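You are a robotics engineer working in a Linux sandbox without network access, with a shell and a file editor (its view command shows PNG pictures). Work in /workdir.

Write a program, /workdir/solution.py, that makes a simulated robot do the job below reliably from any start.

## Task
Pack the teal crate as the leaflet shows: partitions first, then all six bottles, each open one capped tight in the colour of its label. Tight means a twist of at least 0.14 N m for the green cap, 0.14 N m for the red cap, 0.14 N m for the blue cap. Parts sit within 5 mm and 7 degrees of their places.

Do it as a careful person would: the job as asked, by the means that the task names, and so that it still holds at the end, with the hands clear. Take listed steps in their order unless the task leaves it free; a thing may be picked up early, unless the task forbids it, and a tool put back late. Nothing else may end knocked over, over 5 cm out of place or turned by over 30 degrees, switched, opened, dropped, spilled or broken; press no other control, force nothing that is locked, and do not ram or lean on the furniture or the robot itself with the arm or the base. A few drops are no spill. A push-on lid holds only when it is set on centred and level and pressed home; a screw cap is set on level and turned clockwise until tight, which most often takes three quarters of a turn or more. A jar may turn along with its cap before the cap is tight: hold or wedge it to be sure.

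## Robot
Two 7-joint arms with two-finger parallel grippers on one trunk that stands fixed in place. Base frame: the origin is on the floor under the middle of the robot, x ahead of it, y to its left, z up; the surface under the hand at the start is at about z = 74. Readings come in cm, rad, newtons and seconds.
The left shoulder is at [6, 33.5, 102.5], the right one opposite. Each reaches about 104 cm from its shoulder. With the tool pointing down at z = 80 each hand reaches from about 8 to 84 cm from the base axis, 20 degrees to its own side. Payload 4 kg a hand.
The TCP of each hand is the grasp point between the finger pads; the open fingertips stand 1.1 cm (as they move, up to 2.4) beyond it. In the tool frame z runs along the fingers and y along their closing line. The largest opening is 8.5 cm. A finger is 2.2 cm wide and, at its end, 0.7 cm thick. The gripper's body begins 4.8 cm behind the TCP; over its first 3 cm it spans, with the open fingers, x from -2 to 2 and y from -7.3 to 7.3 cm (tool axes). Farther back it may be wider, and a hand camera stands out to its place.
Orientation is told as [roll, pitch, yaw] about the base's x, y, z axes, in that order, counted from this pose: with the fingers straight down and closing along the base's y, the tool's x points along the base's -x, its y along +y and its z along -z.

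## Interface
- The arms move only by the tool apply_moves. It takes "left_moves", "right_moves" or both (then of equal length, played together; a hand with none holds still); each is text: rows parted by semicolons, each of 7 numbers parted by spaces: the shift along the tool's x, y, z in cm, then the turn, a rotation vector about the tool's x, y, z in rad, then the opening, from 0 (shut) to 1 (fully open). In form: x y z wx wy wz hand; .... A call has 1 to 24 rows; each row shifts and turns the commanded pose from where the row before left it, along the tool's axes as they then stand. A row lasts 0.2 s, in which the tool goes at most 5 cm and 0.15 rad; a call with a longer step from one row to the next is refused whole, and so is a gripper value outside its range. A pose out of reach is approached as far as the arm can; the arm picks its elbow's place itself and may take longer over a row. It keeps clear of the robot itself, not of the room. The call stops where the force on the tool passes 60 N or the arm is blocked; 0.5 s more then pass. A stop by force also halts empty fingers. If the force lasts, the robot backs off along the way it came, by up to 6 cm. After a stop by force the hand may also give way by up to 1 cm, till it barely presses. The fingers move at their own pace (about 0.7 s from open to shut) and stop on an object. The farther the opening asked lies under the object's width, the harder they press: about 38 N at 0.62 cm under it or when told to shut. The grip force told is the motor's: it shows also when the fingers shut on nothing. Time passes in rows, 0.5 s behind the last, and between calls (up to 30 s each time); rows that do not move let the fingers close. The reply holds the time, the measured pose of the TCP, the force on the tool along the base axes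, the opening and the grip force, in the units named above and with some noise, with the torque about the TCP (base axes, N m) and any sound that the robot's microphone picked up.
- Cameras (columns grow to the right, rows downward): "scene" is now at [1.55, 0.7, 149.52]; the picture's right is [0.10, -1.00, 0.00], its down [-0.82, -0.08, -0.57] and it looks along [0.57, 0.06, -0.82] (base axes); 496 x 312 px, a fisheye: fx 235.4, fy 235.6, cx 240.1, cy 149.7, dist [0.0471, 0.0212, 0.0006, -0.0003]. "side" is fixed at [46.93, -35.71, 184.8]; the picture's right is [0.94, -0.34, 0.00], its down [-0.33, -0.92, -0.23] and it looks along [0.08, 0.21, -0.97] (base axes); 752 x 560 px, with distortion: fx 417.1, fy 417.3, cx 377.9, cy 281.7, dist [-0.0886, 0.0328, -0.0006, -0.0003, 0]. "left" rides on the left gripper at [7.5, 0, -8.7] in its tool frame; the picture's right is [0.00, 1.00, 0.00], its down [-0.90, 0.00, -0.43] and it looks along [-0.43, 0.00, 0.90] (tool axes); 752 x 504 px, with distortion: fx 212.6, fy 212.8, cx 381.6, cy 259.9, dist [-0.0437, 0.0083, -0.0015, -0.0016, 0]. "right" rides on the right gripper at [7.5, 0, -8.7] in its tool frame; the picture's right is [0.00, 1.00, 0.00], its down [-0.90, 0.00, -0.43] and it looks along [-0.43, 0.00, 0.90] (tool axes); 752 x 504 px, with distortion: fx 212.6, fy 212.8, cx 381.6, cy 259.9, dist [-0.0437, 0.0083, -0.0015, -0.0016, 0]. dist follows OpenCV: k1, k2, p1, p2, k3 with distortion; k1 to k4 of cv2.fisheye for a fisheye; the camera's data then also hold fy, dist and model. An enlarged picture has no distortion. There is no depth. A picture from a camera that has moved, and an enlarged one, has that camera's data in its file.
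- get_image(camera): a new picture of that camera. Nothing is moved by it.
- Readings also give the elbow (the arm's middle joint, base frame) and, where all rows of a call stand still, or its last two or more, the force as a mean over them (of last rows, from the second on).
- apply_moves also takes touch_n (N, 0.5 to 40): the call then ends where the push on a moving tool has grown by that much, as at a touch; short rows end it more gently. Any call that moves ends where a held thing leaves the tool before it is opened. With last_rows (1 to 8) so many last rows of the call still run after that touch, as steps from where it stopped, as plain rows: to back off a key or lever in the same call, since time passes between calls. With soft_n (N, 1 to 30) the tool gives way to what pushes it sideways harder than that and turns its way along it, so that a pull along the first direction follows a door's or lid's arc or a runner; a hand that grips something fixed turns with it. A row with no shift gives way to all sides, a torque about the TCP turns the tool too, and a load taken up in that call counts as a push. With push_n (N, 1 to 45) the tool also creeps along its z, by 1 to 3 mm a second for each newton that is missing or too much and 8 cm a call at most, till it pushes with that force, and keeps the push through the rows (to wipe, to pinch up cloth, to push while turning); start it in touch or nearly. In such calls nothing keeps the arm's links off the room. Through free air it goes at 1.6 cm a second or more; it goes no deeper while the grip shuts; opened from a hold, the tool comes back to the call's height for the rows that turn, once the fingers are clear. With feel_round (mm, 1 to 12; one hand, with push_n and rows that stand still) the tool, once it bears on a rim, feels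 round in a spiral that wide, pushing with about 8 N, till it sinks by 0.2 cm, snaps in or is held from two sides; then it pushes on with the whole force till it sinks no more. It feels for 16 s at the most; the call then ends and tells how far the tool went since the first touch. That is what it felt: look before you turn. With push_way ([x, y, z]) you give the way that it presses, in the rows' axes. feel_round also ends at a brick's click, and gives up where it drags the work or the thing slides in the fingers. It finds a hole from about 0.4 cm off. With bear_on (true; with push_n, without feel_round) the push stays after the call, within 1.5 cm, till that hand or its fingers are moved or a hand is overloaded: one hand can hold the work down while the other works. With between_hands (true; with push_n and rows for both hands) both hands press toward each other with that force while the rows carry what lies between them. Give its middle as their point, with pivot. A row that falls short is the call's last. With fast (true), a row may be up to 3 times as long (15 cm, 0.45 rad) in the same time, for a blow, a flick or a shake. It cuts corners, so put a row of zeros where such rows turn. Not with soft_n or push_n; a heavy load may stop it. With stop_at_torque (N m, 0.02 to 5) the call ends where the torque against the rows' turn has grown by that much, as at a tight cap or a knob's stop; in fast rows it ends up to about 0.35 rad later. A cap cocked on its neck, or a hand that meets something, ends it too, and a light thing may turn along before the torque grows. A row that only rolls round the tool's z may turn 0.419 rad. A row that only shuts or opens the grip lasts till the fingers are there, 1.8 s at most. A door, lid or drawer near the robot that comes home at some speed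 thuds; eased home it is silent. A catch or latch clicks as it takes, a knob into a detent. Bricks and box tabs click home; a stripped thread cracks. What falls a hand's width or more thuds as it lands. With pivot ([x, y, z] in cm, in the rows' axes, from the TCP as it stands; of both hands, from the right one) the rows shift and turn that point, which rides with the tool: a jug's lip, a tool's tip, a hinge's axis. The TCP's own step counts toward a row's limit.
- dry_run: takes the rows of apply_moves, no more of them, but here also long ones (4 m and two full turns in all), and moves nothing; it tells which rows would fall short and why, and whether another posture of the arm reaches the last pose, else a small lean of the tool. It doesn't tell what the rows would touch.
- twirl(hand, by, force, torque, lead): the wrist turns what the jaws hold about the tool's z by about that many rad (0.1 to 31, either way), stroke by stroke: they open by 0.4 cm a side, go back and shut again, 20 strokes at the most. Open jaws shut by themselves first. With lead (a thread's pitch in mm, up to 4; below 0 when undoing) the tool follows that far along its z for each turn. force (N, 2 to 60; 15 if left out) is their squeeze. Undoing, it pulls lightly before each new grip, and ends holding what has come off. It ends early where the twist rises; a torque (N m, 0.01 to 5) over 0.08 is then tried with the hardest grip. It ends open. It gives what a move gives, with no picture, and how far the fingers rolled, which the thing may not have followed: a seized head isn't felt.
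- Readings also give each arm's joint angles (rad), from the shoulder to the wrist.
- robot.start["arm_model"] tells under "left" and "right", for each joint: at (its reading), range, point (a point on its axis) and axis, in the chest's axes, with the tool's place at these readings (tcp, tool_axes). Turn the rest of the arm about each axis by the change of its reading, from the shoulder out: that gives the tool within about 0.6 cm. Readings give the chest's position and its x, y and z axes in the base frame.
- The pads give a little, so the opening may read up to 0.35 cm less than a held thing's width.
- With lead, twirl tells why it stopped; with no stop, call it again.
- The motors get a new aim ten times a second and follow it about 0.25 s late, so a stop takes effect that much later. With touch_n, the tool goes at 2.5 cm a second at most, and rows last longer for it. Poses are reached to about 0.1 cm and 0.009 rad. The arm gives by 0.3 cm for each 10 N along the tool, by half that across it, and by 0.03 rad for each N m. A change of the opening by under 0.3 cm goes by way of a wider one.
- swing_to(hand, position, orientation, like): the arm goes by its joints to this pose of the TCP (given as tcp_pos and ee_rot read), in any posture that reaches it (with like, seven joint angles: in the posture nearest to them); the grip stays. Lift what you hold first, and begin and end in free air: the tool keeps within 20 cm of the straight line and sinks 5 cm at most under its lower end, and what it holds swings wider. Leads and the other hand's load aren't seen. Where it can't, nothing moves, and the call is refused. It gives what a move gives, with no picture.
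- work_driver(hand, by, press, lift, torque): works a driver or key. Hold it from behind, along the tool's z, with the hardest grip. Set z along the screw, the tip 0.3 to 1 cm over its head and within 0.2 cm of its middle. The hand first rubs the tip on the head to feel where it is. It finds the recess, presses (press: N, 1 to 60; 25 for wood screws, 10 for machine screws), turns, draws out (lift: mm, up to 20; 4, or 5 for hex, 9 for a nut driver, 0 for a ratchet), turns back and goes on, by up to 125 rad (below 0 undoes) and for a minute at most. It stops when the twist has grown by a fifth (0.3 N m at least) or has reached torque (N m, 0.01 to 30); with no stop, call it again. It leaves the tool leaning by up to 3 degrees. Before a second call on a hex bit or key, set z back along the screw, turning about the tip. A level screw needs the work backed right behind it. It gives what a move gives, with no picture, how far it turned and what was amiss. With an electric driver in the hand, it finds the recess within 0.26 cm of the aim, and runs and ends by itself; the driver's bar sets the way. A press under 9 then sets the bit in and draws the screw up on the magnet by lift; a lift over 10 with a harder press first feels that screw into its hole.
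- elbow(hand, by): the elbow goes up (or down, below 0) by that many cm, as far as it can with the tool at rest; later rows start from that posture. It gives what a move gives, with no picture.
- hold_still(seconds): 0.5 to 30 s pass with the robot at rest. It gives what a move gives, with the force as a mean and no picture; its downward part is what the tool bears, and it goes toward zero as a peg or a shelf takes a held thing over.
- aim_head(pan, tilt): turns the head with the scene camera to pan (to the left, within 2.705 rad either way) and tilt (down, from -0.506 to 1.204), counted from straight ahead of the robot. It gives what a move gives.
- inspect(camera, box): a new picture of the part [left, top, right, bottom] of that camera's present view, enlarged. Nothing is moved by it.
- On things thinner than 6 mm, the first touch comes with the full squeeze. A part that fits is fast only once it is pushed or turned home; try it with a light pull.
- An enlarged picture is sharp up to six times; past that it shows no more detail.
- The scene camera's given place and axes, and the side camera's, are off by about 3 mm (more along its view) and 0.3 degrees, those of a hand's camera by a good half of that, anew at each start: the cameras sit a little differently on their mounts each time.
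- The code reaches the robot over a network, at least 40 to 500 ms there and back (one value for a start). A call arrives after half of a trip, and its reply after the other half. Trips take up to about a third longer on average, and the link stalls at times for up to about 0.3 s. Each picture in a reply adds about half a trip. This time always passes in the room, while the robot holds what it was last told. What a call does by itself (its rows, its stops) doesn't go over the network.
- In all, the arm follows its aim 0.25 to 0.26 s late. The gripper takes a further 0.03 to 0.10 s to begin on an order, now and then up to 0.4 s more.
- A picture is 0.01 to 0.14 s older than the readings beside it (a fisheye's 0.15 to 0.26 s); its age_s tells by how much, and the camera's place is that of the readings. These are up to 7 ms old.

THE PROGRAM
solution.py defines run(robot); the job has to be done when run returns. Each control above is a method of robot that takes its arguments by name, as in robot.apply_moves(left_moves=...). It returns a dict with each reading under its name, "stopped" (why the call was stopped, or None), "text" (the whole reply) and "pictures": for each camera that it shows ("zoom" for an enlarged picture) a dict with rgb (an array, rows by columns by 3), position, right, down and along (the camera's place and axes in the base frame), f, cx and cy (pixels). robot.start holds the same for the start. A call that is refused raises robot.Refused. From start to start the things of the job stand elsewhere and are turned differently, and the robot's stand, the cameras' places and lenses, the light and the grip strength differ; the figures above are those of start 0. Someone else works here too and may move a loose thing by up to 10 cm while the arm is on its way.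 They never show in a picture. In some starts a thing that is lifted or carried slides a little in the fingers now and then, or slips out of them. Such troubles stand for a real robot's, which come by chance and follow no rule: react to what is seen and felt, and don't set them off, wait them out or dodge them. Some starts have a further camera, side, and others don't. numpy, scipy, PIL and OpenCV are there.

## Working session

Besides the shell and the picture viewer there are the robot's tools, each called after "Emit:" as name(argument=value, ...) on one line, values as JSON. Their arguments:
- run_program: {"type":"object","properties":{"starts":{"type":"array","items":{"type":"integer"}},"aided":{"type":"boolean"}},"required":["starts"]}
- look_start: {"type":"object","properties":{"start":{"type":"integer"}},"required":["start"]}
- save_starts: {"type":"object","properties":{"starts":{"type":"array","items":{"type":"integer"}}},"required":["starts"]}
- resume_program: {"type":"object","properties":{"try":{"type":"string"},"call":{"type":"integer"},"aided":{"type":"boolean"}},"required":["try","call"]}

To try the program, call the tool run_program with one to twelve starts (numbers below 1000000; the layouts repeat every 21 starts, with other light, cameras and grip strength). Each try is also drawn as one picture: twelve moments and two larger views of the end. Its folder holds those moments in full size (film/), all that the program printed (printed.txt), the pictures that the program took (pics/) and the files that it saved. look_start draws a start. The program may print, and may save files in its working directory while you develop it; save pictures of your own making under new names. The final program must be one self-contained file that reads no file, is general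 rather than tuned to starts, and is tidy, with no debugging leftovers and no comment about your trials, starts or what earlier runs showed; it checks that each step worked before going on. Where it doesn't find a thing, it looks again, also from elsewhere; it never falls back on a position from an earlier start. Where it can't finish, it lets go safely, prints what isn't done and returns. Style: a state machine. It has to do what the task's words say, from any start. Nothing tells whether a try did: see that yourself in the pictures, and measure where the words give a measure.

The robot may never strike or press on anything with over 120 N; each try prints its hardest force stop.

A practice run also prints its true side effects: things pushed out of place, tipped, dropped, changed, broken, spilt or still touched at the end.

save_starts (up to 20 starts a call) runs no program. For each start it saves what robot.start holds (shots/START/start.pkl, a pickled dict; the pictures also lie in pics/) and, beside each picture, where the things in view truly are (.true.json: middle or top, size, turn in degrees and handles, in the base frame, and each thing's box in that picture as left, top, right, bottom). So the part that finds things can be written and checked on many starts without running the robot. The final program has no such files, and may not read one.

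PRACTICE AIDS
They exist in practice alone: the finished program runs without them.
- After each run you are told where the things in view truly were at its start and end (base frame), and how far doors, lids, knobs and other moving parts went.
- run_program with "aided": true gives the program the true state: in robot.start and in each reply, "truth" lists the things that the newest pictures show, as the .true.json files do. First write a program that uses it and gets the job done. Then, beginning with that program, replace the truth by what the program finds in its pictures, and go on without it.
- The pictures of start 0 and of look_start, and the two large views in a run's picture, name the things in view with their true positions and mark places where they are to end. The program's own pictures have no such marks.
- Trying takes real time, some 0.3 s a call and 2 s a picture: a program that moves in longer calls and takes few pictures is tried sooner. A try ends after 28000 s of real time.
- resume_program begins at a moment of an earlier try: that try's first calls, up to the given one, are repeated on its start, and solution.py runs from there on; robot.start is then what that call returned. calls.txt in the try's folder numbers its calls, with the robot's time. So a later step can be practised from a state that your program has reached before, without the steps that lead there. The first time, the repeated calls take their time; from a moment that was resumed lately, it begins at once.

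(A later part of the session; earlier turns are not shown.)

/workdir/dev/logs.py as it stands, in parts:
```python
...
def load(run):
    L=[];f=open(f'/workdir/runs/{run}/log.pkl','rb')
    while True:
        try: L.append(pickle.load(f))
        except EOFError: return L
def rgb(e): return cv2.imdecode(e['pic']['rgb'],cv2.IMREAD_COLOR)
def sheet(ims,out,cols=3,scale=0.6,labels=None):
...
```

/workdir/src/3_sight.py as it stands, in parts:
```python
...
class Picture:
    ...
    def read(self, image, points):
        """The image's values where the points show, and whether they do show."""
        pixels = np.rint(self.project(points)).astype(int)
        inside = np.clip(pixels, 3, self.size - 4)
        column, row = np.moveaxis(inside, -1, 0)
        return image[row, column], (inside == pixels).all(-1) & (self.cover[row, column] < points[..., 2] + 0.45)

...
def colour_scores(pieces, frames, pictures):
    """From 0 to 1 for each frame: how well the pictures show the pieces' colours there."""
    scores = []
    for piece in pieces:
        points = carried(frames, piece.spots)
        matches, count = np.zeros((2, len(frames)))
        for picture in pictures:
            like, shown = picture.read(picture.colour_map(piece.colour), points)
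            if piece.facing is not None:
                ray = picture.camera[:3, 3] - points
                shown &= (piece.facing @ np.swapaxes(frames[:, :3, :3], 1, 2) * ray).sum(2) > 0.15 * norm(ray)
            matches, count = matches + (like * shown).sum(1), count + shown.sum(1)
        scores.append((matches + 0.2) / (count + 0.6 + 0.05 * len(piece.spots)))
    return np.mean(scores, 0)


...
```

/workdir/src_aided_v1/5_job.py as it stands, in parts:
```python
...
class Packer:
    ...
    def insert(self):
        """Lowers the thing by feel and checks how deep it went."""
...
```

```bash
cd /workdir && cat dev/logs.py dev/vis.py dev/v2.py dev/v3.py dev/v8.py dev/collect.py dev/t_plan.py; ls tmp shots; ls runs/015_start1 runs/017_start21; cat truth.py
```

```text
import pickle,cv2,numpy as np
def load(run):
    L=[];f=open(f'/workdir/runs/{run}/log.pkl','rb')
    while True:
        try: L.append(pickle.load(f))
        except EOFError: return L
def rgb(e): return cv2.imdecode(e['pic']['rgb'],cv2.IMREAD_COLOR)
def sheet(ims,out,cols=3,scale=0.6,labels=None):
    ims=[cv2.resize(i,None,fx=scale,fy=scale,interpolation=cv2.INTER_AREA) for i in ims]
    h=max(i.shape[0] for i in ims);w=max(i.shape[1] for i in ims)
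    o=np.zeros((h*((len(ims)+cols-1)//cols),w*cols,3),np.uint8)
    for k,i in enumerate(ims):
        y,x=h*(k//cols),w*(k%cols);o[y:y+i.shape[0],x:x+i.shape[1]]=i
        if labels: cv2.putText(o,labels[k],(x+3,y+14),0,0.45,(255,0,255),1)
    cv2.imwrite(out,o[...,::-1])
import sys;sys.path.insert(0,'/workdir/dev');sys.path.insert(0,'/workdir')
import logs,time,copy
exec(''.join(open(f'/workdir/src/{f}.py').read() for f in('1_model','3_sight')))
np.set_printoptions(precision=2,suppress=True,linewidth=170)
def solids(thing): return [carried(thing.frame,p.corners) for p in thing.pieces()]
def hand_solids(pose,width):
    return [carried(frame(pose),grid(*b)*(1,s,1)) for b in hand_boxes(width)[:4] for s in(1,-1)]
def things_of(e):
    T=[Thing('crate','crate','teal'),Thing('partition holder','holder','wood')]+parts_list()
    for t in T: t.frame,t.packed,t.capped=e['belief'][t.name]
    for t in T:
        if t.kind=='cap' and t.packed: t.frame=t.frame
    return {t.name:t for t in T}
TRUE_NAME={"crate":"refill crate","first short partition":"short partition","second short partition":"short partition"}
def true_of(e,thing,near=None):
    c=[t for t in e['seen'] if t['name']==TRUE_NAME.get(thing.name,thing.name)]
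    near=thing.position if near is None else near
    t=min(c,key=lambda t:norm(np.subtract(t['centre'],near)))
    F=at(*t['centre'][:2],t['centre'][2]-t['size'][2]/2,yaw=np.radians(t['yaw']))
    if thing.kind in('bottle','cap'): F=at(*F[:3,3])
    elif thing.frame is not None and F[:3,0]@thing.frame[:3,0]<0: F=F@at(yaw=np.pi)
    if abs(F[2,3]-74)<0.08: F[2,3]=74
    return F
LAST={}
def picture(e,corr=None):
    d=dict(e['pic']);d['rgb']=logs.rgb(e)
    p=Picture(d,np.eye(4) if corr is None else corr[e['arm']]);p.raw=d['rgb']
    p.robot_cover=p.cover=np.where(p.covered(hand_solids(e['hand'],e['width']))>0,1e3,0).astype(np.float32)
    g=p.table_colour()
    if g is None: g=LAST[e['arm']]
    LAST[e['arm']]=g;p.rgb/=g
    return p
def draw(p,pieces,F,col=(255,0,255),im=None):
    im=p.raw.copy() if im is None else im
    P,o,c=p.contour(pieces,F)
    for u in p.project(carried(F,P)): cv2.circle(im,(int(u[0]*16),int(u[1]*16)),10,col,-1,cv2.LINE_AA,4)
    return im
def calibrate(L,arm,pieces=None,verbose=True):
    E=[e for e in L if e['tag']=='calib' and e['arm']==arm];P=[picture(e) for e in E];T=things_of(E[0]);c=T['crate']
    for p in P: p.cover=p.covered([s for t in T.values() if t is not c for s in solids(t)])
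    place=lambda d,p:p.camera@np.linalg.inv(frame(d[6:]))@np.linalg.inv(p.camera)@c.frame@frame(d[:6])
    t=time.time();f=align(pieces or c.pieces(),P,place,[.1,.1,0,0,0,.01]+[.17]*3+[.003]*3)
    if verbose: print(arm,'crate',pose_of(c.frame@frame(f.change[:6])),'cam',f.change[6:9],np.degrees(f.change[9:]),'err',f.error[6:9],np.degrees(f.error[9:]),round(f.quality,2),f.points,round(time.time()-t,2))
    return frame(f.change[6:]),P,place,f
from vis import *
import pickle
RUNS=['014_start0','015_start0','015_start1','015_start2']+[f'017_start{s}' for s in (21,22,23,24,25,26,27,29,30,31)]
if __name__=='__main__':
  CAL={}
  for r in RUNS:
    L=logs.load(r);print(r);CAL[r]={}
    for a in('left','right'): CAL[r][a]=calibrate(L,a)[0]
  pickle.dump(CAL,open('tmp/cal.pkl','wb'))
from vis import *
import pickle,collections
from v2 import RUNS
CAL=pickle.load(open('tmp/cal.pkl','rb'))
rng=np.random.default_rng(1)
def scene(e,r,thing_name):
    T=things_of(e);th=T[thing_name];p=picture(e,CAL[r]);S=[]
    for t in T.values():
        if t is th or t.frame is None or (t.kind=='cap' and t.packed): continue
        S+=solids(t)
    return T,th,p,S
if __name__=='__main__':
  R=collections.defaultdict(list);ims=[];labs=[]
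  for r in RUNS:
    L=logs.load(r);held=None
    for i,e in enumerate(L):
        if e['tag']=='gripped': held=(e['name'],e['hold'],e['arm'])
        if e['tag'] in('check','trouble'): held=None
        if e['tag'] not in('locate','close') : continue
        T,th,p,S=scene(e,r,e['name'])
        if held:
            h=T[held[0]];h.frame=frame(e['hand'])@np.linalg.inv(held[1]);T,th,p,_=T,th,p,None
            S=[s for t in T.values() if t is not th and not(t.kind=='cap' and t.packed) for s in solids(t)]
        p.cover=p.covered(S);F=true_of(e,th)
        if abs(F[2,3]-74)>1: continue
        if th.kind=='plate': d=np.r_[rng.normal(0,.25),0,0,0,0,0];sp=[.4,.1,0,0,0,.01]
        elif th.kind in('crate','holder'): d=rng.normal(0,1,6)*[.3,.3,0,0,0,.03];sp=[.5,.5,0,0,0,.05]
        else: d=rng.normal(0,1,6)*[.3,.3,0,0,0,0]*(0.4 if th.packed else 1);sp=np.array([.5,.5,0,0,0,0])*(0.4 if th.packed else 1)
        F0=F@frame(d);t=time.time();f=align(th.pieces(),[p],lambda c,p:F0@frame(c),sp);G=F0@frame(f.change)
        v=F[:3,3]-p.camera[:3,3];v[2]=0;v/=norm(v);err=G[:3,3]-F[:3,3]
        if th.kind=='plate': v=F[:3,0]*np.sign(F[:3,0]@v)
        key=(th.kind if th.kind!='bottle' else th.name)+(' packed' if th.packed else '')+' '+e['tag']
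        row=[err@v,np.cross(v,err)[2],np.degrees(pose_of(np.linalg.inv(F)@G)[5]),f.quality,f.points,f.error[:2].max(),time.time()-t];R[key].append(row)
        if norm(err)>float(sys.argv[1]) or f.quality<0.2:
            ims.append(draw(p,th.pieces(),G));labs.append(f'{r} {i} {th.name} {np.round(row[:4],2)}')
  for k in sorted(R):
    v=np.array(R[k]);print(k.ljust(34),len(v),'mean',v[:,:3].mean(0),'sd',v[:,:3].std(0),'max',abs(v[:,:2]).max().round(2),'q',np.percentile(v[:,3],[0,50]),'n',v[:,4].min(),'err',v[:,5].max().round(2),'t',v[:,6].mean().round(2))
  print(len(ims));print('\n'.join(labs))
  if ims: logs.sheet(ims[:12],'tmp/a.png',3,0.66,labs[:12])
from v3 import *
def places(th,step,yaws):
    g=grid(np.arange(38,96,step),np.arange(-66,58,step),yaws);return at(g[:,0],g[:,1],74,yaw=g[:,2])
R=collections.defaultdict(list)
for r in RUNS[1:]:
    L=logs.load(r);E=[e for e in L if e['tag']=='survey'];P=[picture(e) for e in E];e=L[8];T=things_of(e);S=[];out=[]
    for th in [T['crate'],T['partition holder']]+[t for t in T.values() if t.kind in('bottle','cap')]:
        t=time.time();F=th.frame;box=th.kind in('crate','holder')
        for p in P: p.cover=p.covered(S)
        H=places(th,2.5,np.arange(0,np.pi,np.pi/10)) if box else places(th,1.2,[0]);sp=np.array([.7,.7,0,0,0,.07]) if box else np.array([.4,.4,0,0,0,0])
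        a=sight(th.pieces(),P,H,sp);dt=time.time()-t
        b=sight(th.pieces(),P,H[norm(H[:,:2,3]-F[:2,3])>(12 if box else 4)],sp)
        err=norm(a.frame[:2,3]-F[:2,3]);R[th.name].append([err,a.colour,a.fit.quality,a.score,b.colour,b.fit.quality,b.score,dt])
        if err>.5: print(r,th.name,pose_of(a.frame),pose_of(F),R[th.name][-1])
        S+=th.solids()
for k,v in R.items():
    v=np.array(v);print(k.ljust(22),'err',v[:,0].max().round(2),'true min',v[:,1:4].min(0),'med',np.median(v[:,1:4],0),'false max',v[:,4:7].max(0),'ratio',(v[:,3]/v[:,6]).min().round(1),'t',v[:,7].mean().round(2))

def fisheye(w, cam, P):
    l = carried(np.linalg.inv(cam), P); r = norm(l[:, :2]); t = np.arctan2(r, l[:, 2]); k = w["dist"]
    return l[:, :2] / r[:, None] * (t * (1 + k[0] * t ** 2 + k[1] * t ** 4 + k[2] * t ** 6 + k[3] * t ** 8))[:, None] * w["f"] + (w["cx"], w["cy"])

def run(robot):
    pk = Packer(robot); eyes = pk.eyes
    pickle.dump({k: v for k, v in robot.start.items()}, open("start.pkl", "wb"))
    def head(tag, boxes):
        r = robot.aim_head(pan=0.0, tilt=0.9)
        print(list(r), list(r.get("pictures", {})))
        w = (r.get("pictures") or robot.get_image(camera="scene")["pictures"])["scene"]
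        print({k: v for k, v in w.items() if k != "rgb"})
        for P in boxes:
            uv = fisheye(w, eyes.camera(w), P); lo, hi = np.clip(uv.min(0), 0, None), np.minimum(uv.max(0), (495, 311))
            z = robot.inspect(camera="scene", box=[int(v) for v in (*lo, *hi)])
            p = dict(z["pictures"]["zoom"]); print(p["rgb"].shape, p["f"]); p["rgb"] = cv2.imencode(".png", p["rgb"])[1]
            pickle.dump(dict(pic=p, arm="scene", tag=tag, joints=[a.joints for a in pk.arms], hands=[(a.pose, a.width) for a in pk.arms], truth=z.get("truth"), seen=list(eyes.seen), name=None,
                             belief={t.name: (t.frame, t.packed, t.capped) for t in pk.things}), open("log.pkl", "ab"))
    pk.survey()
    head("head", [grid((40, 65, 90), (-62, 0, 56), (74, 88)), grid((40, 90), (-62, 4), (74, 88)), grid((40, 90), (-8, 56), (74, 88))])
    def view(arm, thing, turn, height, lean, first, tag, margin=1.5, roll=0.0):
        target = thing.position + (0, 0, thing.height / 2)
        out = target - arm.shoulder
        pose = np.array([0, 0, 0, roll, -lean, np.arctan2(out[1], out[0]) + turn]); F = frame(pose)
        ray = F[:3, :3] @ np.array([0.2, 0, -0.98])
        cam = target - ray * (TABLE + height + 8.7 - target[2]) / -ray[2]
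        pose[:3] = cam - F[:3, :3] @ (-7.5, 0, 8.7)
        pose[2] = max(pose[2], CLEAR + 4)
        pose = arm.eased(pose)
        q, strain = arm.rehearse(pose[None, None])
        if not np.isfinite(strain[0]): print("skip", thing.name, turn, lean); return
        try: arm.swing(pose, q[0, 0]) if first else arm.go(pose, pace=4)
        except Trouble as e: print(e); return
        eyes.shoot(arm, eyes.around(thing, margin), tag, thing)
    for arm in pk.arms:
        for i, (turn, height, lean, roll) in enumerate(((0.7, 22, 0.0, 0.0), (1.6, 24, 0.0, 0.35), (2.4, 21, -0.2, 0.15), (3.14, 25, -0.45, 0), (4.0, 21, 0.0, 0), (4.8, 24, 0.0, -0.4), (5.6, 22, 0.3, 0))):
            view(arm, pk.crate, turn, height, lean, i == 0, "calib", roll=roll)
        for thing in pk.things[1:]:
            if (thing.position[1] > -5) == (arm.side > 0) and thing.kind != "plate":
                view(arm, thing, 1.5, 22, 0.0, False, "close", 3)
                view(arm, thing, 4.6, 24, 0.25, False, "close", 3)
        head("head2", [grid((40, 65, 90), (-62, 0, 56), (74, 88))])
        pk.park(arm)
exec(''.join(open(f'src/{f}.py').read() for f in('1_model','2_arm','4_plan')))
import pickle,time,sys
sys.path.insert(0,'.')
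from truth import truth
np.set_printoptions(precision=2,suppress=True,linewidth=150)
def world(s):
    T=truth(s);parts=parts_list();crate=Thing('crate','crate','teal');holder=Thing('holder','holder','wood')
    def fr(t): return at(*t['centre'][:2],t['foot_top_z'][0],yaw=np.radians(t['yaw']))
    g=lambda n:[t for t in T if t['name']==n]
    crate.frame=fr(g('refill crate')[0]);holder.frame=fr(g('partition holder')[0])
    sh=sorted(g('short partition'),key=lambda t:t['centre'][0])
    for p in parts: p.frame=fr(sh.pop(0) if 'short' in p.name else g(p.name)[0])
    return crate,holder,parts
def side_cost(arms,F,parts,crate):
    import copy
    c=copy.copy(crate);c.frame=F;ps=[copy.copy(p) for p in parts]
    for p in ps: p.frame=F@p.seat;p.capped=p.kind=='bottle'
    out=[]
    for k in range(3):
        obs=np.vstack([c.skin()]+[p.skin() for p in ps[:9] if p is not ps[6+k]])
        out.append(plan_tightening(arms,ps[9+k],ps[6+k].position,-F[:3,1],obs))
    return out
if __name__=='__main__':
  for s in map(int,sys.argv[1:]):
    st=pickle.load(open(f'shots/{s}/start.pkl','rb'));arms=[Arm(None,h,dict(st)) for h in('left','right')]
    crate,holder,parts=world(s);print('START',s,pose_of(crate.frame))
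    best=None;t=time.time()
    for F in (crate.frame,crate.frame@at(yaw=np.pi)):
        o=side_cost(arms,F,parts,crate);c=sum(p.cost if p else 99 for p in o)
        print('  side n',-F[:2,1],[p and (round(float(p.cost),1),p.holder.name[0],round(float(p.holder_route[2,4]),2),'turner lean',round(float(p.turner_route[2,4]),2),round(float(p.stroke),2)) for p in o])
        if best is None or c<best[0]: best=(c,F)
    crate.frame=best[1];print('  t',round(time.time()-t,1));L=[]
    for p in parts:
        t=time.time();obs=np.vstack([x.skin() for x in [crate,holder]+parts if x is not p and x is not p.bottle])
        pl=plan_transfer(arms,p,crate.frame@p.seat,obs)
        L.append(p.name[:7]+(f" {pl.arm.name[0]} c{pl.cost:.1f} l{np.degrees(-pose_of(pl.hold)[4]):.0f}"+(f" r{np.degrees(pl.route[2,3]):.0f}" if p.kind=='plate' else '') if pl else ' NONE'))
        p.frame=crate.frame@p.seat
        if p.bottle:p.bottle.capped=True
    print('  ',' | '.join(L),round(time.time()-t,1))
shots:
0
1
10
2
21
22
23
24
25
26
27
28
29
3
30
31
4
42
43
44
45
46
47
48
49
5
50
6
7
8
9

tmp:
004_0.png
004_1.png
004_2.png
004_3.png
004_4.png
004_5.png
004_6.png
005_0.png
005_1.png
005_10.png
005_2.png
005_3.png
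005_4.png
005_5.png
005_6.png
005_7.png
005_8.png
005_9.png
007_0.png
007_1.png
007_2.png
007_3.png
007_4.png
007_5.png
007_6.png
a.png
a.txt
b.png
b.txt
c.png
cal.pkl
m.png
runs/015_start1:
calls.txt
film
film.png
log.pkl
pics
printed.txt
solution.py

runs/017_start21:
calls.txt
film
film.png
log.pkl
pics
printed.txt
solution.py
start.pkl
import json,glob,pickle
def truth(s):
    T={}
    for f in glob.glob(f'shots/{s}/pics/*.true.json'):
        for t in json.load(open(f))['things']:
            T[(t['name'],tuple(t['centre']))]=t
    return list(T.values())
if __name__=='__main__':
  for s in range(11):
    T=truth(s)
    st=pickle.load(open(f'shots/{s}/start.pkl','rb'))
    print(s,st['left_tcp_pos'],st['right_tcp_pos'],st['left_ee_rot'],st['chest position'],st['head pan, tilt'], 'z',T[0]['foot_top_z'][0])
    print('   ','; '.join(f"{t['name'].split()[0]} {t['centre'][0]:.0f},{t['centre'][1]:.0f}"+(f" y{t['yaw']:.0f}" if 'part' in t['name'] or 'crate' in t['name'] else '') for t in sorted(T,key=lambda t:t['name'])))
```

View /workdir/start0/pics/000_scene.png

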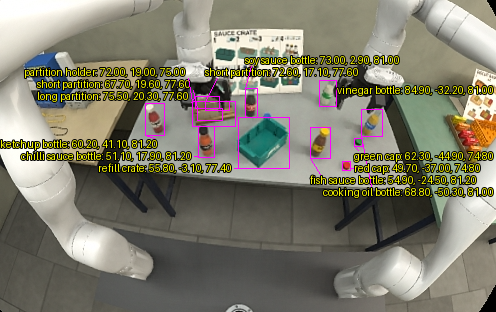

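View /workdir/start0/pics/000_side.png

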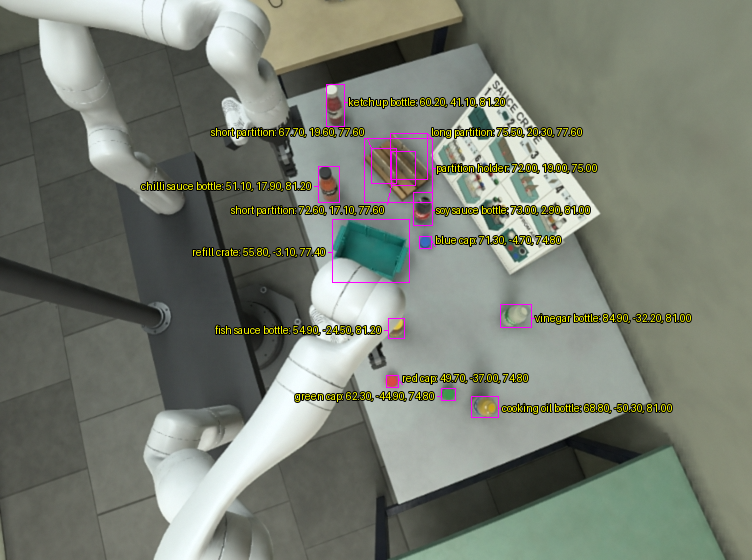

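```bash
cd /workdir && python - <<'E'
s=open('src/3_sight.py').read()
s=s.replace("""    return np.mean(scores, 0)
""","""    return np.prod(scores, 0) ** (1 / len(scores))
""")
open('src/3_sight.py','w').write(s)
E
time python dev/v8.py 2>&1 | tail -40
```

```text
/workdir/dev/v8.py:17: RuntimeWarning: divide by zero encountered in divide
  v=np.array(v);print(k.ljust(22),'err',v[:,0].max().round(2),'true min',v[:,1:4].min(0),'med',np.median(v[:,1:4],0),'false max',v[:,4:7].max(0),'ratio',(v[:,3]/v[:,6]).min().round(1),'t',v[:,7].mean().round(2))
017_start22 partition holder [65.92 28.19 74.    0.    0.    1.78] [65.3  28.2  74.    0.    0.   -1.36] [np.float64(0.6188979726218923), np.float64(0.6249404213131281), np.float64(0.46643414193125265), np.float64(0.2914935491733444), np.float64(0.3947211647103404), np.float64(0.07978225395868706), np.float64(0.031491744205789124), 0.5369250774383545]
017_start24 green cap [ 54.18 -55.17  74.     0.     0.     0.  ] [ 54.1 -54.6  74.    0.    0.    0. ] [np.float64(0.5780082461501864), np.float64(0.8810581807635031), np.float64(0.6346606995476289), np.float64(0.5591730013455262), np.float64(0.24605629419078845), np.float64(0.19165395722349463), np.float64(0.04715766248141298), 0.21123719215393066]
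017_start24 blue cap [ 76.42 -57.47  74.     0.     0.     0.  ] [ 76.2 -56.9  74.    0.    0.    0. ] [np.float64(0.6120793489178258), np.float64(0.9485648771466113), np.float64(0.8884999528931394), np.float64(0.8427998486608508), np.float64(0.15384615384615385), np.float64(0.12853830155157236), np.float64(0.01977512331562652), 0.15462160110473633]
017_start25 partition holder [75.09 27.7  74.    0.    0.    0.16] [71.8 30.1 74.   0.   0.  -1.4] [np.float64(4.074895900098639), np.float64(0.39214174021658), np.float64(0.3816566385451694), np.float64(0.14966349840431298), np.float64(0.22531726732483773), np.float64(0.10315746612017955), np.float64(0.023243158370353387), 0.56022047996521]
017_start25 vinegar bottle [94.35 -0.41 74.    0.    0.    0.  ] [ 52.9 -45.7  74.    0.    0.    0. ] [np.float64(61.39364341659343), np.float64(0.2960208406063466), np.float64(0.14508834535348064), np.float64(0.04294917395372126), np.float64(0.2960208406063466), np.float64(0.14508834535348064), np.float64(0.04294917395372126), 0.7365663051605225]
017_start29 partition holder [78.94 33.47 74.    0.    0.    2.62] [75.   32.6  74.    0.    0.   -2.11] [np.float64(4.03870939965088), np.float64(0.4062345613553686), np.float64(0.29910835829659815), np.float64(0.12150815273034299), np.float64(0.25484096351229113), np.float64(0.10622816499803868), np.float64(0.027071287920242815), 0.5938863754272461]
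017_start29 ketchup bottle [62.83 17.37 74.    0.    0.    0.  ] [62.9  17.9  74.05  0.    0.    0.  ] [np.float64(0.537853410538161), np.float64(0.6905585585958182), np.float64(0.33194771522462563), np.float64(0.2292293357546926), np.float64(0.1791496470215649), np.float64(0.23062378958309876), np.float64(0.0413161704985878), 0.8250653743743896]
017_start29 fish sauce bottle [49.47 11.44 74.    0.    0.    0.  ] [49.5  12.   74.05  0.    0.    0.  ] [np.float64(0.5566275821413421), np.float64(0.5775464322333986), np.float64(0.35708177404074404), np.float64(0.20623130461280434), np.float64(0.10659511567903344), np.float64(0.07100809421159346), np.float64(0.0075691160166325095), 0.7848749160766602]
017_start30 partition holder [67.21 16.42 74.    0.    0.    2.8 ] [65.5  20.4  74.    0.    0.   -1.92] [np.float64(4.335235740982189), np.float64(0.4967754055808551), np.float64(0.4363164620664866), np.float64(0.21675128740468266), np.float64(0.31513857919175575), np.float64(0.17618307551700982), np.float64(0.05552208409606428), 0.4238903522491455]
crate                  err 0.38 true min [0.78 0.62 0.48] med [0.82 0.71 0.58] false max [0.54 0.26 0.14] ratio 4.6 t 1.57
partition holder       err 4.34 true min [0.39 0.3  0.12] med [0.52 0.5  0.29] false max [0.52 0.18 0.08] ratio 3.5 t 0.56
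ketchup bottle         err 0.54 true min [0.48 0.3  0.14] med [0.71 0.43 0.31] false max [0.43 0.23 0.04] ratio 5.5 t 0.78
fish sauce bottle      err 0.56 true min [0.55 0.36 0.21] med [0.68 0.51 0.33] false max [0.32 0.14 0.04] ratio 7.9 t 0.81
chilli sauce bottle    err 0.38 true min [0.28 0.39 0.12] med [0.57 0.47 0.25] false max [0.22 0.12 0.02] ratio 5.6 t 0.8
vinegar bottle         err 61.39 true min [0.3  0.15 0.04] med [0.64 0.45 0.28] false max [0.32 0.2  0.06] ratio 1.0 t 0.7
soy sauce bottle       err 0.33 true min [0.47 0.34 0.17] med [0.6  0.47 0.28] false max [0.31 0.15 0.04] ratio 7.6 t 0.58
cooking oil bottle     err 0.46 true min [0.55 0.46 0.26] med [0.62 0.58 0.38] false max [0.35 0.35 0.06] ratio 6.8 t 0.7
green cap              err 0.58 true min [0.84 0.55 0.46] med [0.9  0.7  0.63] false max [0.28 0.19 0.05] ratio 11.9 t 0.17
red cap                err 0.5 true min [0.84 0.58 0.5 ] med [0.91 0.77 0.7 ] false max [0.24 0.21 0.05] ratio 13.2 t 0.16
blue cap               err 0.61 true min [0.89 0.6  0.54] med [0.94 0.77 0.74] false max [0.24 0.25 0.05] ratio 13.4 t 0.16
real	2m38.580s
user	3m16.342s
sys	0m0.948s
```

```bash
cd /workdir && python - <<'E'
import sys;sys.path.insert(0,'dev')
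import logs
L=logs.load('017_start24')
E=[e for e in L if e['tag'] in('survey','head')]
logs.sheet([logs.rgb(e) for e in E],'tmp/a.png',3,0.66,[e['tag']+' '+e['arm'] for e in E])
print([(logs.rgb(e).shape,round(e['pic']['f'])) for e in E])
print(E[0]['truth'][0])
print({k:v for k,v in E[0]['pic'].items() if k!='rgb'})
E
```

```text
[((503, 752, 3), 285), ((503, 752, 3), 318), ((503, 752, 3), 284), ((503, 752, 3), 319), ((496, 496, 3), 296), ((496, 496, 3), 531), ((496, 496, 3), 545)]
{'name': 'refill crate', 'centre': [67.5, -11.5, 77.4], 'size': [19.0, 11.4, 6.8], 'yaw': -168.0, 'tilt': 0, 'foot_top_z': [74.0, 80.8]}
{'position': array([ 48.9 ,  14.24, 120.7 ]), 'right': array([ 0.2903,  0.9569, -0.0029]), 'down': array([ 0.865 , -0.2611,  0.4284]), 'along': array([ 0.4093, -0.1269, -0.9035]), 'f': 285.1, 'cx': 393.2, 'cy': 364.7, 'age_s': 0.092}
```

View /workdir/tmp/a.png

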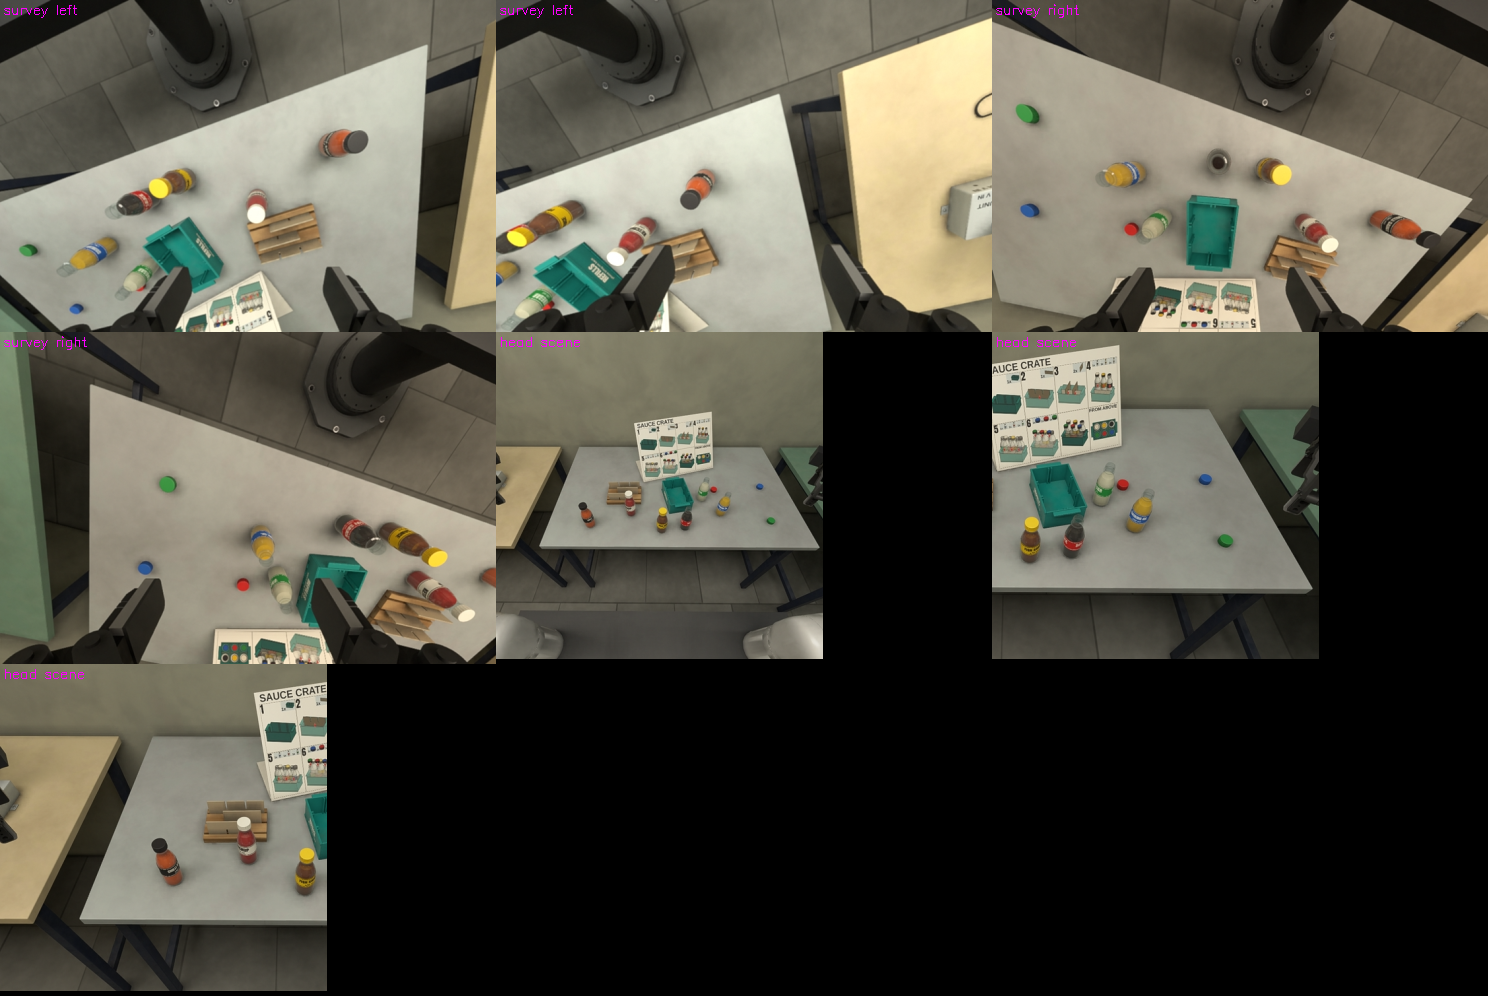

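```bash
cd /workdir && python - <<'E'
import sys;sys.path.insert(0,'dev')
import logs
L=logs.load('017_start25')
E=[e for e in L if e['tag'] in('survey','head')]
logs.sheet([logs.rgb(e) for e in E[:6]],'tmp/a.png',3,0.66,[e['tag']+' '+e['arm'] for e in E])
print({t['name'] for t in E[-1]['seen']})
E
grep -il "leaflet\|sign\|card" -r shots/*/pics/*.json runs/*/printed.txt runs/*/calls.txt | head; python truth.py | cut -c1-420; cat shots/1/pics/000_scene.true.json | head -c 1500
```

```text
{'green cap', 'refill crate', 'fish sauce bottle', 'red cap', 'ketchup bottle', 'blue cap', 'partition holder', 'chilli sauce bottle', 'long partition', 'cooking oil bottle', 'vinegar bottle', 'short partition', 'soy sauce bottle'}
shots/27/pics/000_left.true.json
shots/27/pics/000_right.true.json
shots/27/pics/000_scene.true.json
shots/27/pics/000_side.true.json
0 [43.68, 14.3, 106.93] [47.59, -26.31, 107.88] [0.0, 0.0, 0.0] [0.0, 0.01, 102.49] [0.099, 0.963] z 74.0
    blue 71,-5; chilli 51,18; cooking 69,-50; fish 55,-24; green 62,-45; ketchup 60,41; long 76,20 y-70; partition 72,19 y-70; red 50,-37; refill 56,-3 y141; short 68,20 y-70; short 73,17 y-70; soy 73,3; vinegar 85,-32
1 [40.52, 21.72, 108.88] [43.13, -16.05, 109.05] [0.0, 0.0, 0.0] [-0.02, -0.01, 102.46] [0.515, 0.846] z 74.0
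    blue 73,-29; chilli 60,49; cooking 49,-15; fish 48,31; green 67,-8; ketchup 48,44; long 69,29 y-78; partition 65,28 y-78; red 74,-12; refill 56,4 y-172; short 61,29 y-78; short 66,26 y-78; soy 55,-25; vinegar 57,-9
2 [44.3, 12.24, 108.98] [45.61, -29.57, 103.39] [0.0, 0.0, 0.0] [0.03, -0.01, 102.47] [0.204, 0.937] z 74.0
    blue 80,-38; chilli 54,34; cooking 66,-41; fish 52,20; green 46,-32; ketchup 76,38; long 73,17 y-104; partition 69,18 y-104; red 58,-40; refill 68,-2 y170; short 66,21 y-104; short 68,16 y-104; soy 76,-22; vinegar 57,-54
3 [53.88, 7.06, 110.32] [44.39, -31.36, 105.03] [0.0, 0.0, 0.0] [0.02, -0.0, 102.46] [-0.284, 0.962] z 74.0
    blue 76,-57; chilli 52,29; cooking 59,-32; fish 50,-4; green 54,-55; ketchup 59,11; long 73,15 y-89; partition 70,15 y-89; red 74,-32; refill 68,-12 y-168; short 66,17 y-89; short 70,13 y-89; soy 51,-14; vinegar 68,-24
4 [43.69, 14.31, 105.32] [47.86, -25.8, 107.48] [0.0, 0.0, 0.0] [-0.0, -0.0, 102.48] [-0.096, 0.789] z 74.0
    blue 52,-31; chilli 52,40; cooking 63,-34; fish 48,8; green 72,-46; ketchup 60,32; long 76,31 y-80; partition 72,30 y-80; red 63,-43; refill 60,-3 y92; short 68,31 y-80; short 72,28 y-80; soy 53,-38; vinegar 53,-46
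5 [49.73, 29.5, 100.92] [44.17, -12.75, 109.1] [0.0, 0.0, 0.0] [-0.02, -0.01, 102.48] [0.136, 0.932] z 74.0
    blue 46,1; chilli 47,45; cooking 73,-14; fish 43,9; green 44,-12; ketchup 50,33; long 68,25 y-67; partition 64,24 y-67; red 69,-24; refill 61,2 y33; short 60,24 y-67; short 65,22 y-67; soy 64,-33; vinegar 56,-18
6 [41.77, 19.2, 110.1] [46.7, -27.78, 103.06] [0.0, 0.0, 0.0] [-0.01, 0.01, 102.46] [-0.298, 0.967] z 74.0
    blue 57,-22; chilli 61,34; cooking 78,-28; fish 54,6; green 52,-41; ketchup 58,16; long 73,21 y-91; partition 69,21 y-91; red 67,-39; refill 57,-8 y18; short 65,23 y-91; short 69,19 y-91; soy 65,-23; vinegar 69,-50
7 [49.5, 22.43, 105.81] [51.37, -17.66, 102.13] [0.0, 0.0, 0.0] [-0.01, -0.01, 102.49] [0.031, 0.937] z 74.0
    blue 73,-44; chilli 51,35; cooking 75,-18; fish 65,-15; green 54,-16; ketchup 60,25; long 81,30 y-87; partition 77,30 y-87; red 48,-28; refill 55,3 y-167; short 73,31 y-87; short 77,28 y-87; soy 78,-28; vinegar 64,-28
8 [46.1, 28.79, 106.31] [52.32, -14.52, 100.63] [0.0, 0.0, 0.0] [0.0, -0.01, 102.49] [0.007, 1.007] z 74.0
    blue 52,4; chilli 52,35; cooking 75,-20; fish 50,12; green 64,-26; ketchup 63,18; long 78,31 y-121; partition 75,33 y-121; red 56,-28; refill 69,3 y92; short 73,36 y-121; short 74,31 y-121; soy 58,-20; vinegar 63,-39
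9 [42.57, 17.38, 107.4] [49.42, -22.67, 104.95] [0.0, 0.0, 0.0] [-0.01, 0.01, 102.48] [-0.284, 0.953] z 74.0
    blue 46,-4; chilli 53,15; cooking 74,-16; fish 44,19; green 67,-40; ketchup 44,6; long 69,19 y-110; partition 66,20 y-110; red 58,-48; refill 56,-22 y-83; short 63,24 y-110; short 65,18 y-110; soy 69,-24; vinegar 73,-46
10 [50.92, 29.15, 102.29] [43.13, -15.95, 107.6] [0.0, -0.002, 0.0] [0.0, -0.02, 102.48] [-0.035, 0.846] z 74.0
    blue 67,-10; chilli 49,37; cooking 70,-17; fish 47,25; green 57,-35; ketchup 54,49; long 73,34 y-102; partition 69,35 y-102; red 56,-15; refill 63,4 y99; short 66,38 y-102; short 69,33 y-102; soy 49,-1; vinegar 46,-15
{"time_s": 0.0, "things": [{"name": "refill crate", "centre": [55.7, 3.6, 77.4], "size": [19.0, 11.4, 6.8], "yaw": -172.0, "tilt": 0, "foot_top_z": [74.0, 80.8], "box": [289, 157, 331, 211]}, {"name": "long partition", "centre": [69.0, 29.0, 77.6], "size": [15.6, 0.3, 6.0], "yaw": -78.0, "tilt": 0, "foot_top_z": [74.6, 80.6], "box": [249, 128, 285, 144]}, {"name": "short partition", "centre": [61.2, 29.3, 77.6], "size": [10.2, 0.3, 6.0], "yaw": -78.0, "tilt": 0, "foot_top_z": [74.6, 80.6], "box": [245, 140, 269, 155]}, {"name": "short partition", "centre": [65.7, 26.2, 77.6], "size": [10.2, 0.3, 6.0], "yaw": -78.0, "tilt": 0, "foot_top_z": [74.6, 80.6], "box": [257, 136, 281, 150]}, {"name": "ketchup bottle", "centre": [47.7, 44.5, 81.2], "size": [4.6, 4.6, 14.3], "yaw": -157.0, "tilt": 0, "foot_top_z": [74.0, 88.3], "box": [202, 135, 215, 165]}, {"name": "fish sauce bottle", "centre": [47.9, 30.7, 81.2], "size": [4.6, 4.6, 14.3], "yaw": 75.0, "tilt": 0, "foot_top_z": [74.0, 88.3], "box": [232, 147, 245, 179]}, {"name": "chilli sauce bottle", "centre": [60.3, 48.7, 81.2], "size": [4.6, 4.6, 14.3], "yaw": 154.0, "tilt":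 0, "foot_top_z": [74.0, 88.3], "box": [210, 112, 222, 142]}, {"name": "vinegar bottle", "centre": [56.8, -8.7, 81.0], "size": [4.6, 4.6, 14.0], "yaw": -159.0, "tilt": 0, "foot_top_z": [74.0, 88.0], "box": [333, 175, 355, 202]}, {"name": "soy sauce bottle", "centre": [54.6, -25.4, 81.0], "size": [4.6, 4.6, 14.0], "yaw": 105.0, "tilt": 0, "foot_top_z": [74.0, 88.
```

View /workdir/tmp/a.png

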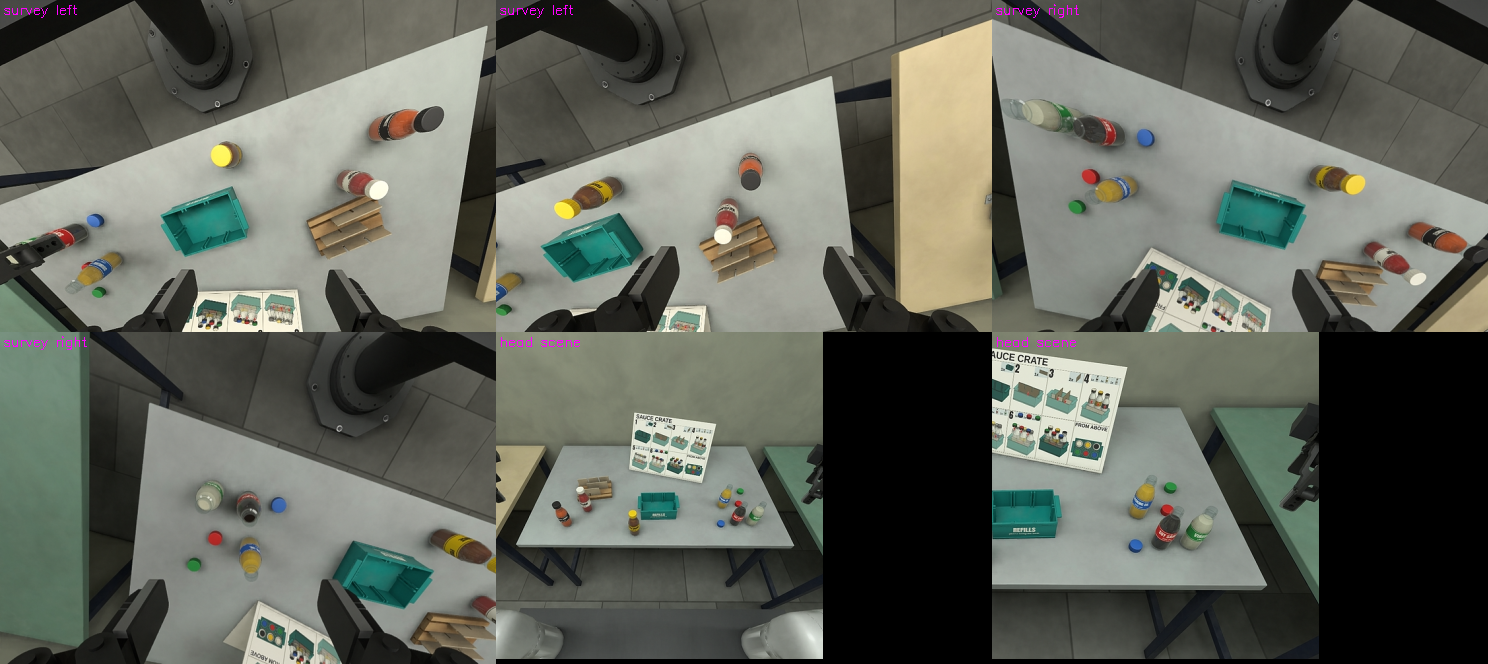

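```bash
cd /workdir && python - <<'E'
import json,glob
for f in glob.glob('shots/27/pics/*.true.json'):
    print(f,[t for t in json.load(open(f))['things'] if 'card' in t['name'] or 'leaf' in t['name'] or 'sign' in t['name']])
import sys;sys.path.insert(0,'dev')
import logs
ims=[];labs=[]
for s in (21,22,23,24,25,26,27,29,30,31):
    L=logs.load(f'017_start{s}')
    e=[e for e in L if e['tag']=='head'][0]
    ims.append(logs.rgb(e)[90:350]);labs.append(str(s))
    print(s,[t for t in e['seen'] if 'leaf' in t['name']])
logs.sheet(ims,'tmp/a.png',3,1.0,labs)
E
```

```text
shots/27/pics/000_side.true.json [{'name': 'leaflet', 'centre': [87.2, 5.6, 87.3], 'size': [42.0, 19.3, 26.5], 'yaw': -89.0, 'tilt': 0, 'foot_top_z': [74.0, 100.5], 'box': [418, 110, 549, 317]}]
shots/27/pics/000_scene.true.json [{'name': 'leaflet', 'centre': [87.2, 5.6, 87.3], 'size': [42.0, 19.3, 26.5], 'yaw': -89.0, 'tilt': 0, 'foot_top_z': [74.0, 100.5], 'box': [205, 124, 303, 197]}]
shots/27/pics/000_right.true.json [{'name': 'leaflet', 'centre': [87.2, 5.6, 87.3], 'size': [42.0, 19.3, 26.5], 'yaw': -89.0, 'tilt': 0, 'foot_top_z': [74.0, 100.5], 'box': [384, 335, 592, 504]}]
shots/27/pics/000_left.true.json [{'name': 'leaflet', 'centre': [87.2, 5.6, 87.3], 'size': [42.0, 19.3, 26.5], 'yaw': -89.0, 'tilt': 0, 'foot_top_z': [74.0, 100.5], 'box': [174, 315, 431, 501]}]
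21 []
22 []
23 []
24 []
25 []
26 []
27 [{'name': 'leaflet', 'centre': [87.2, 5.6, 87.3], 'size': [42.0, 19.3, 26.5], 'yaw': -89.0, 'tilt': 0, 'foot_top_z': [74.0, 100.5]}]
29 []
30 []
31 [{'name': 'leaflet', 'centre': [90.2, 15.1, 87.3], 'size': [42.0, 19.3, 26.5], 'yaw': -89.0, 'tilt': 0, 'foot_top_z': [74.0, 100.5]}]
```

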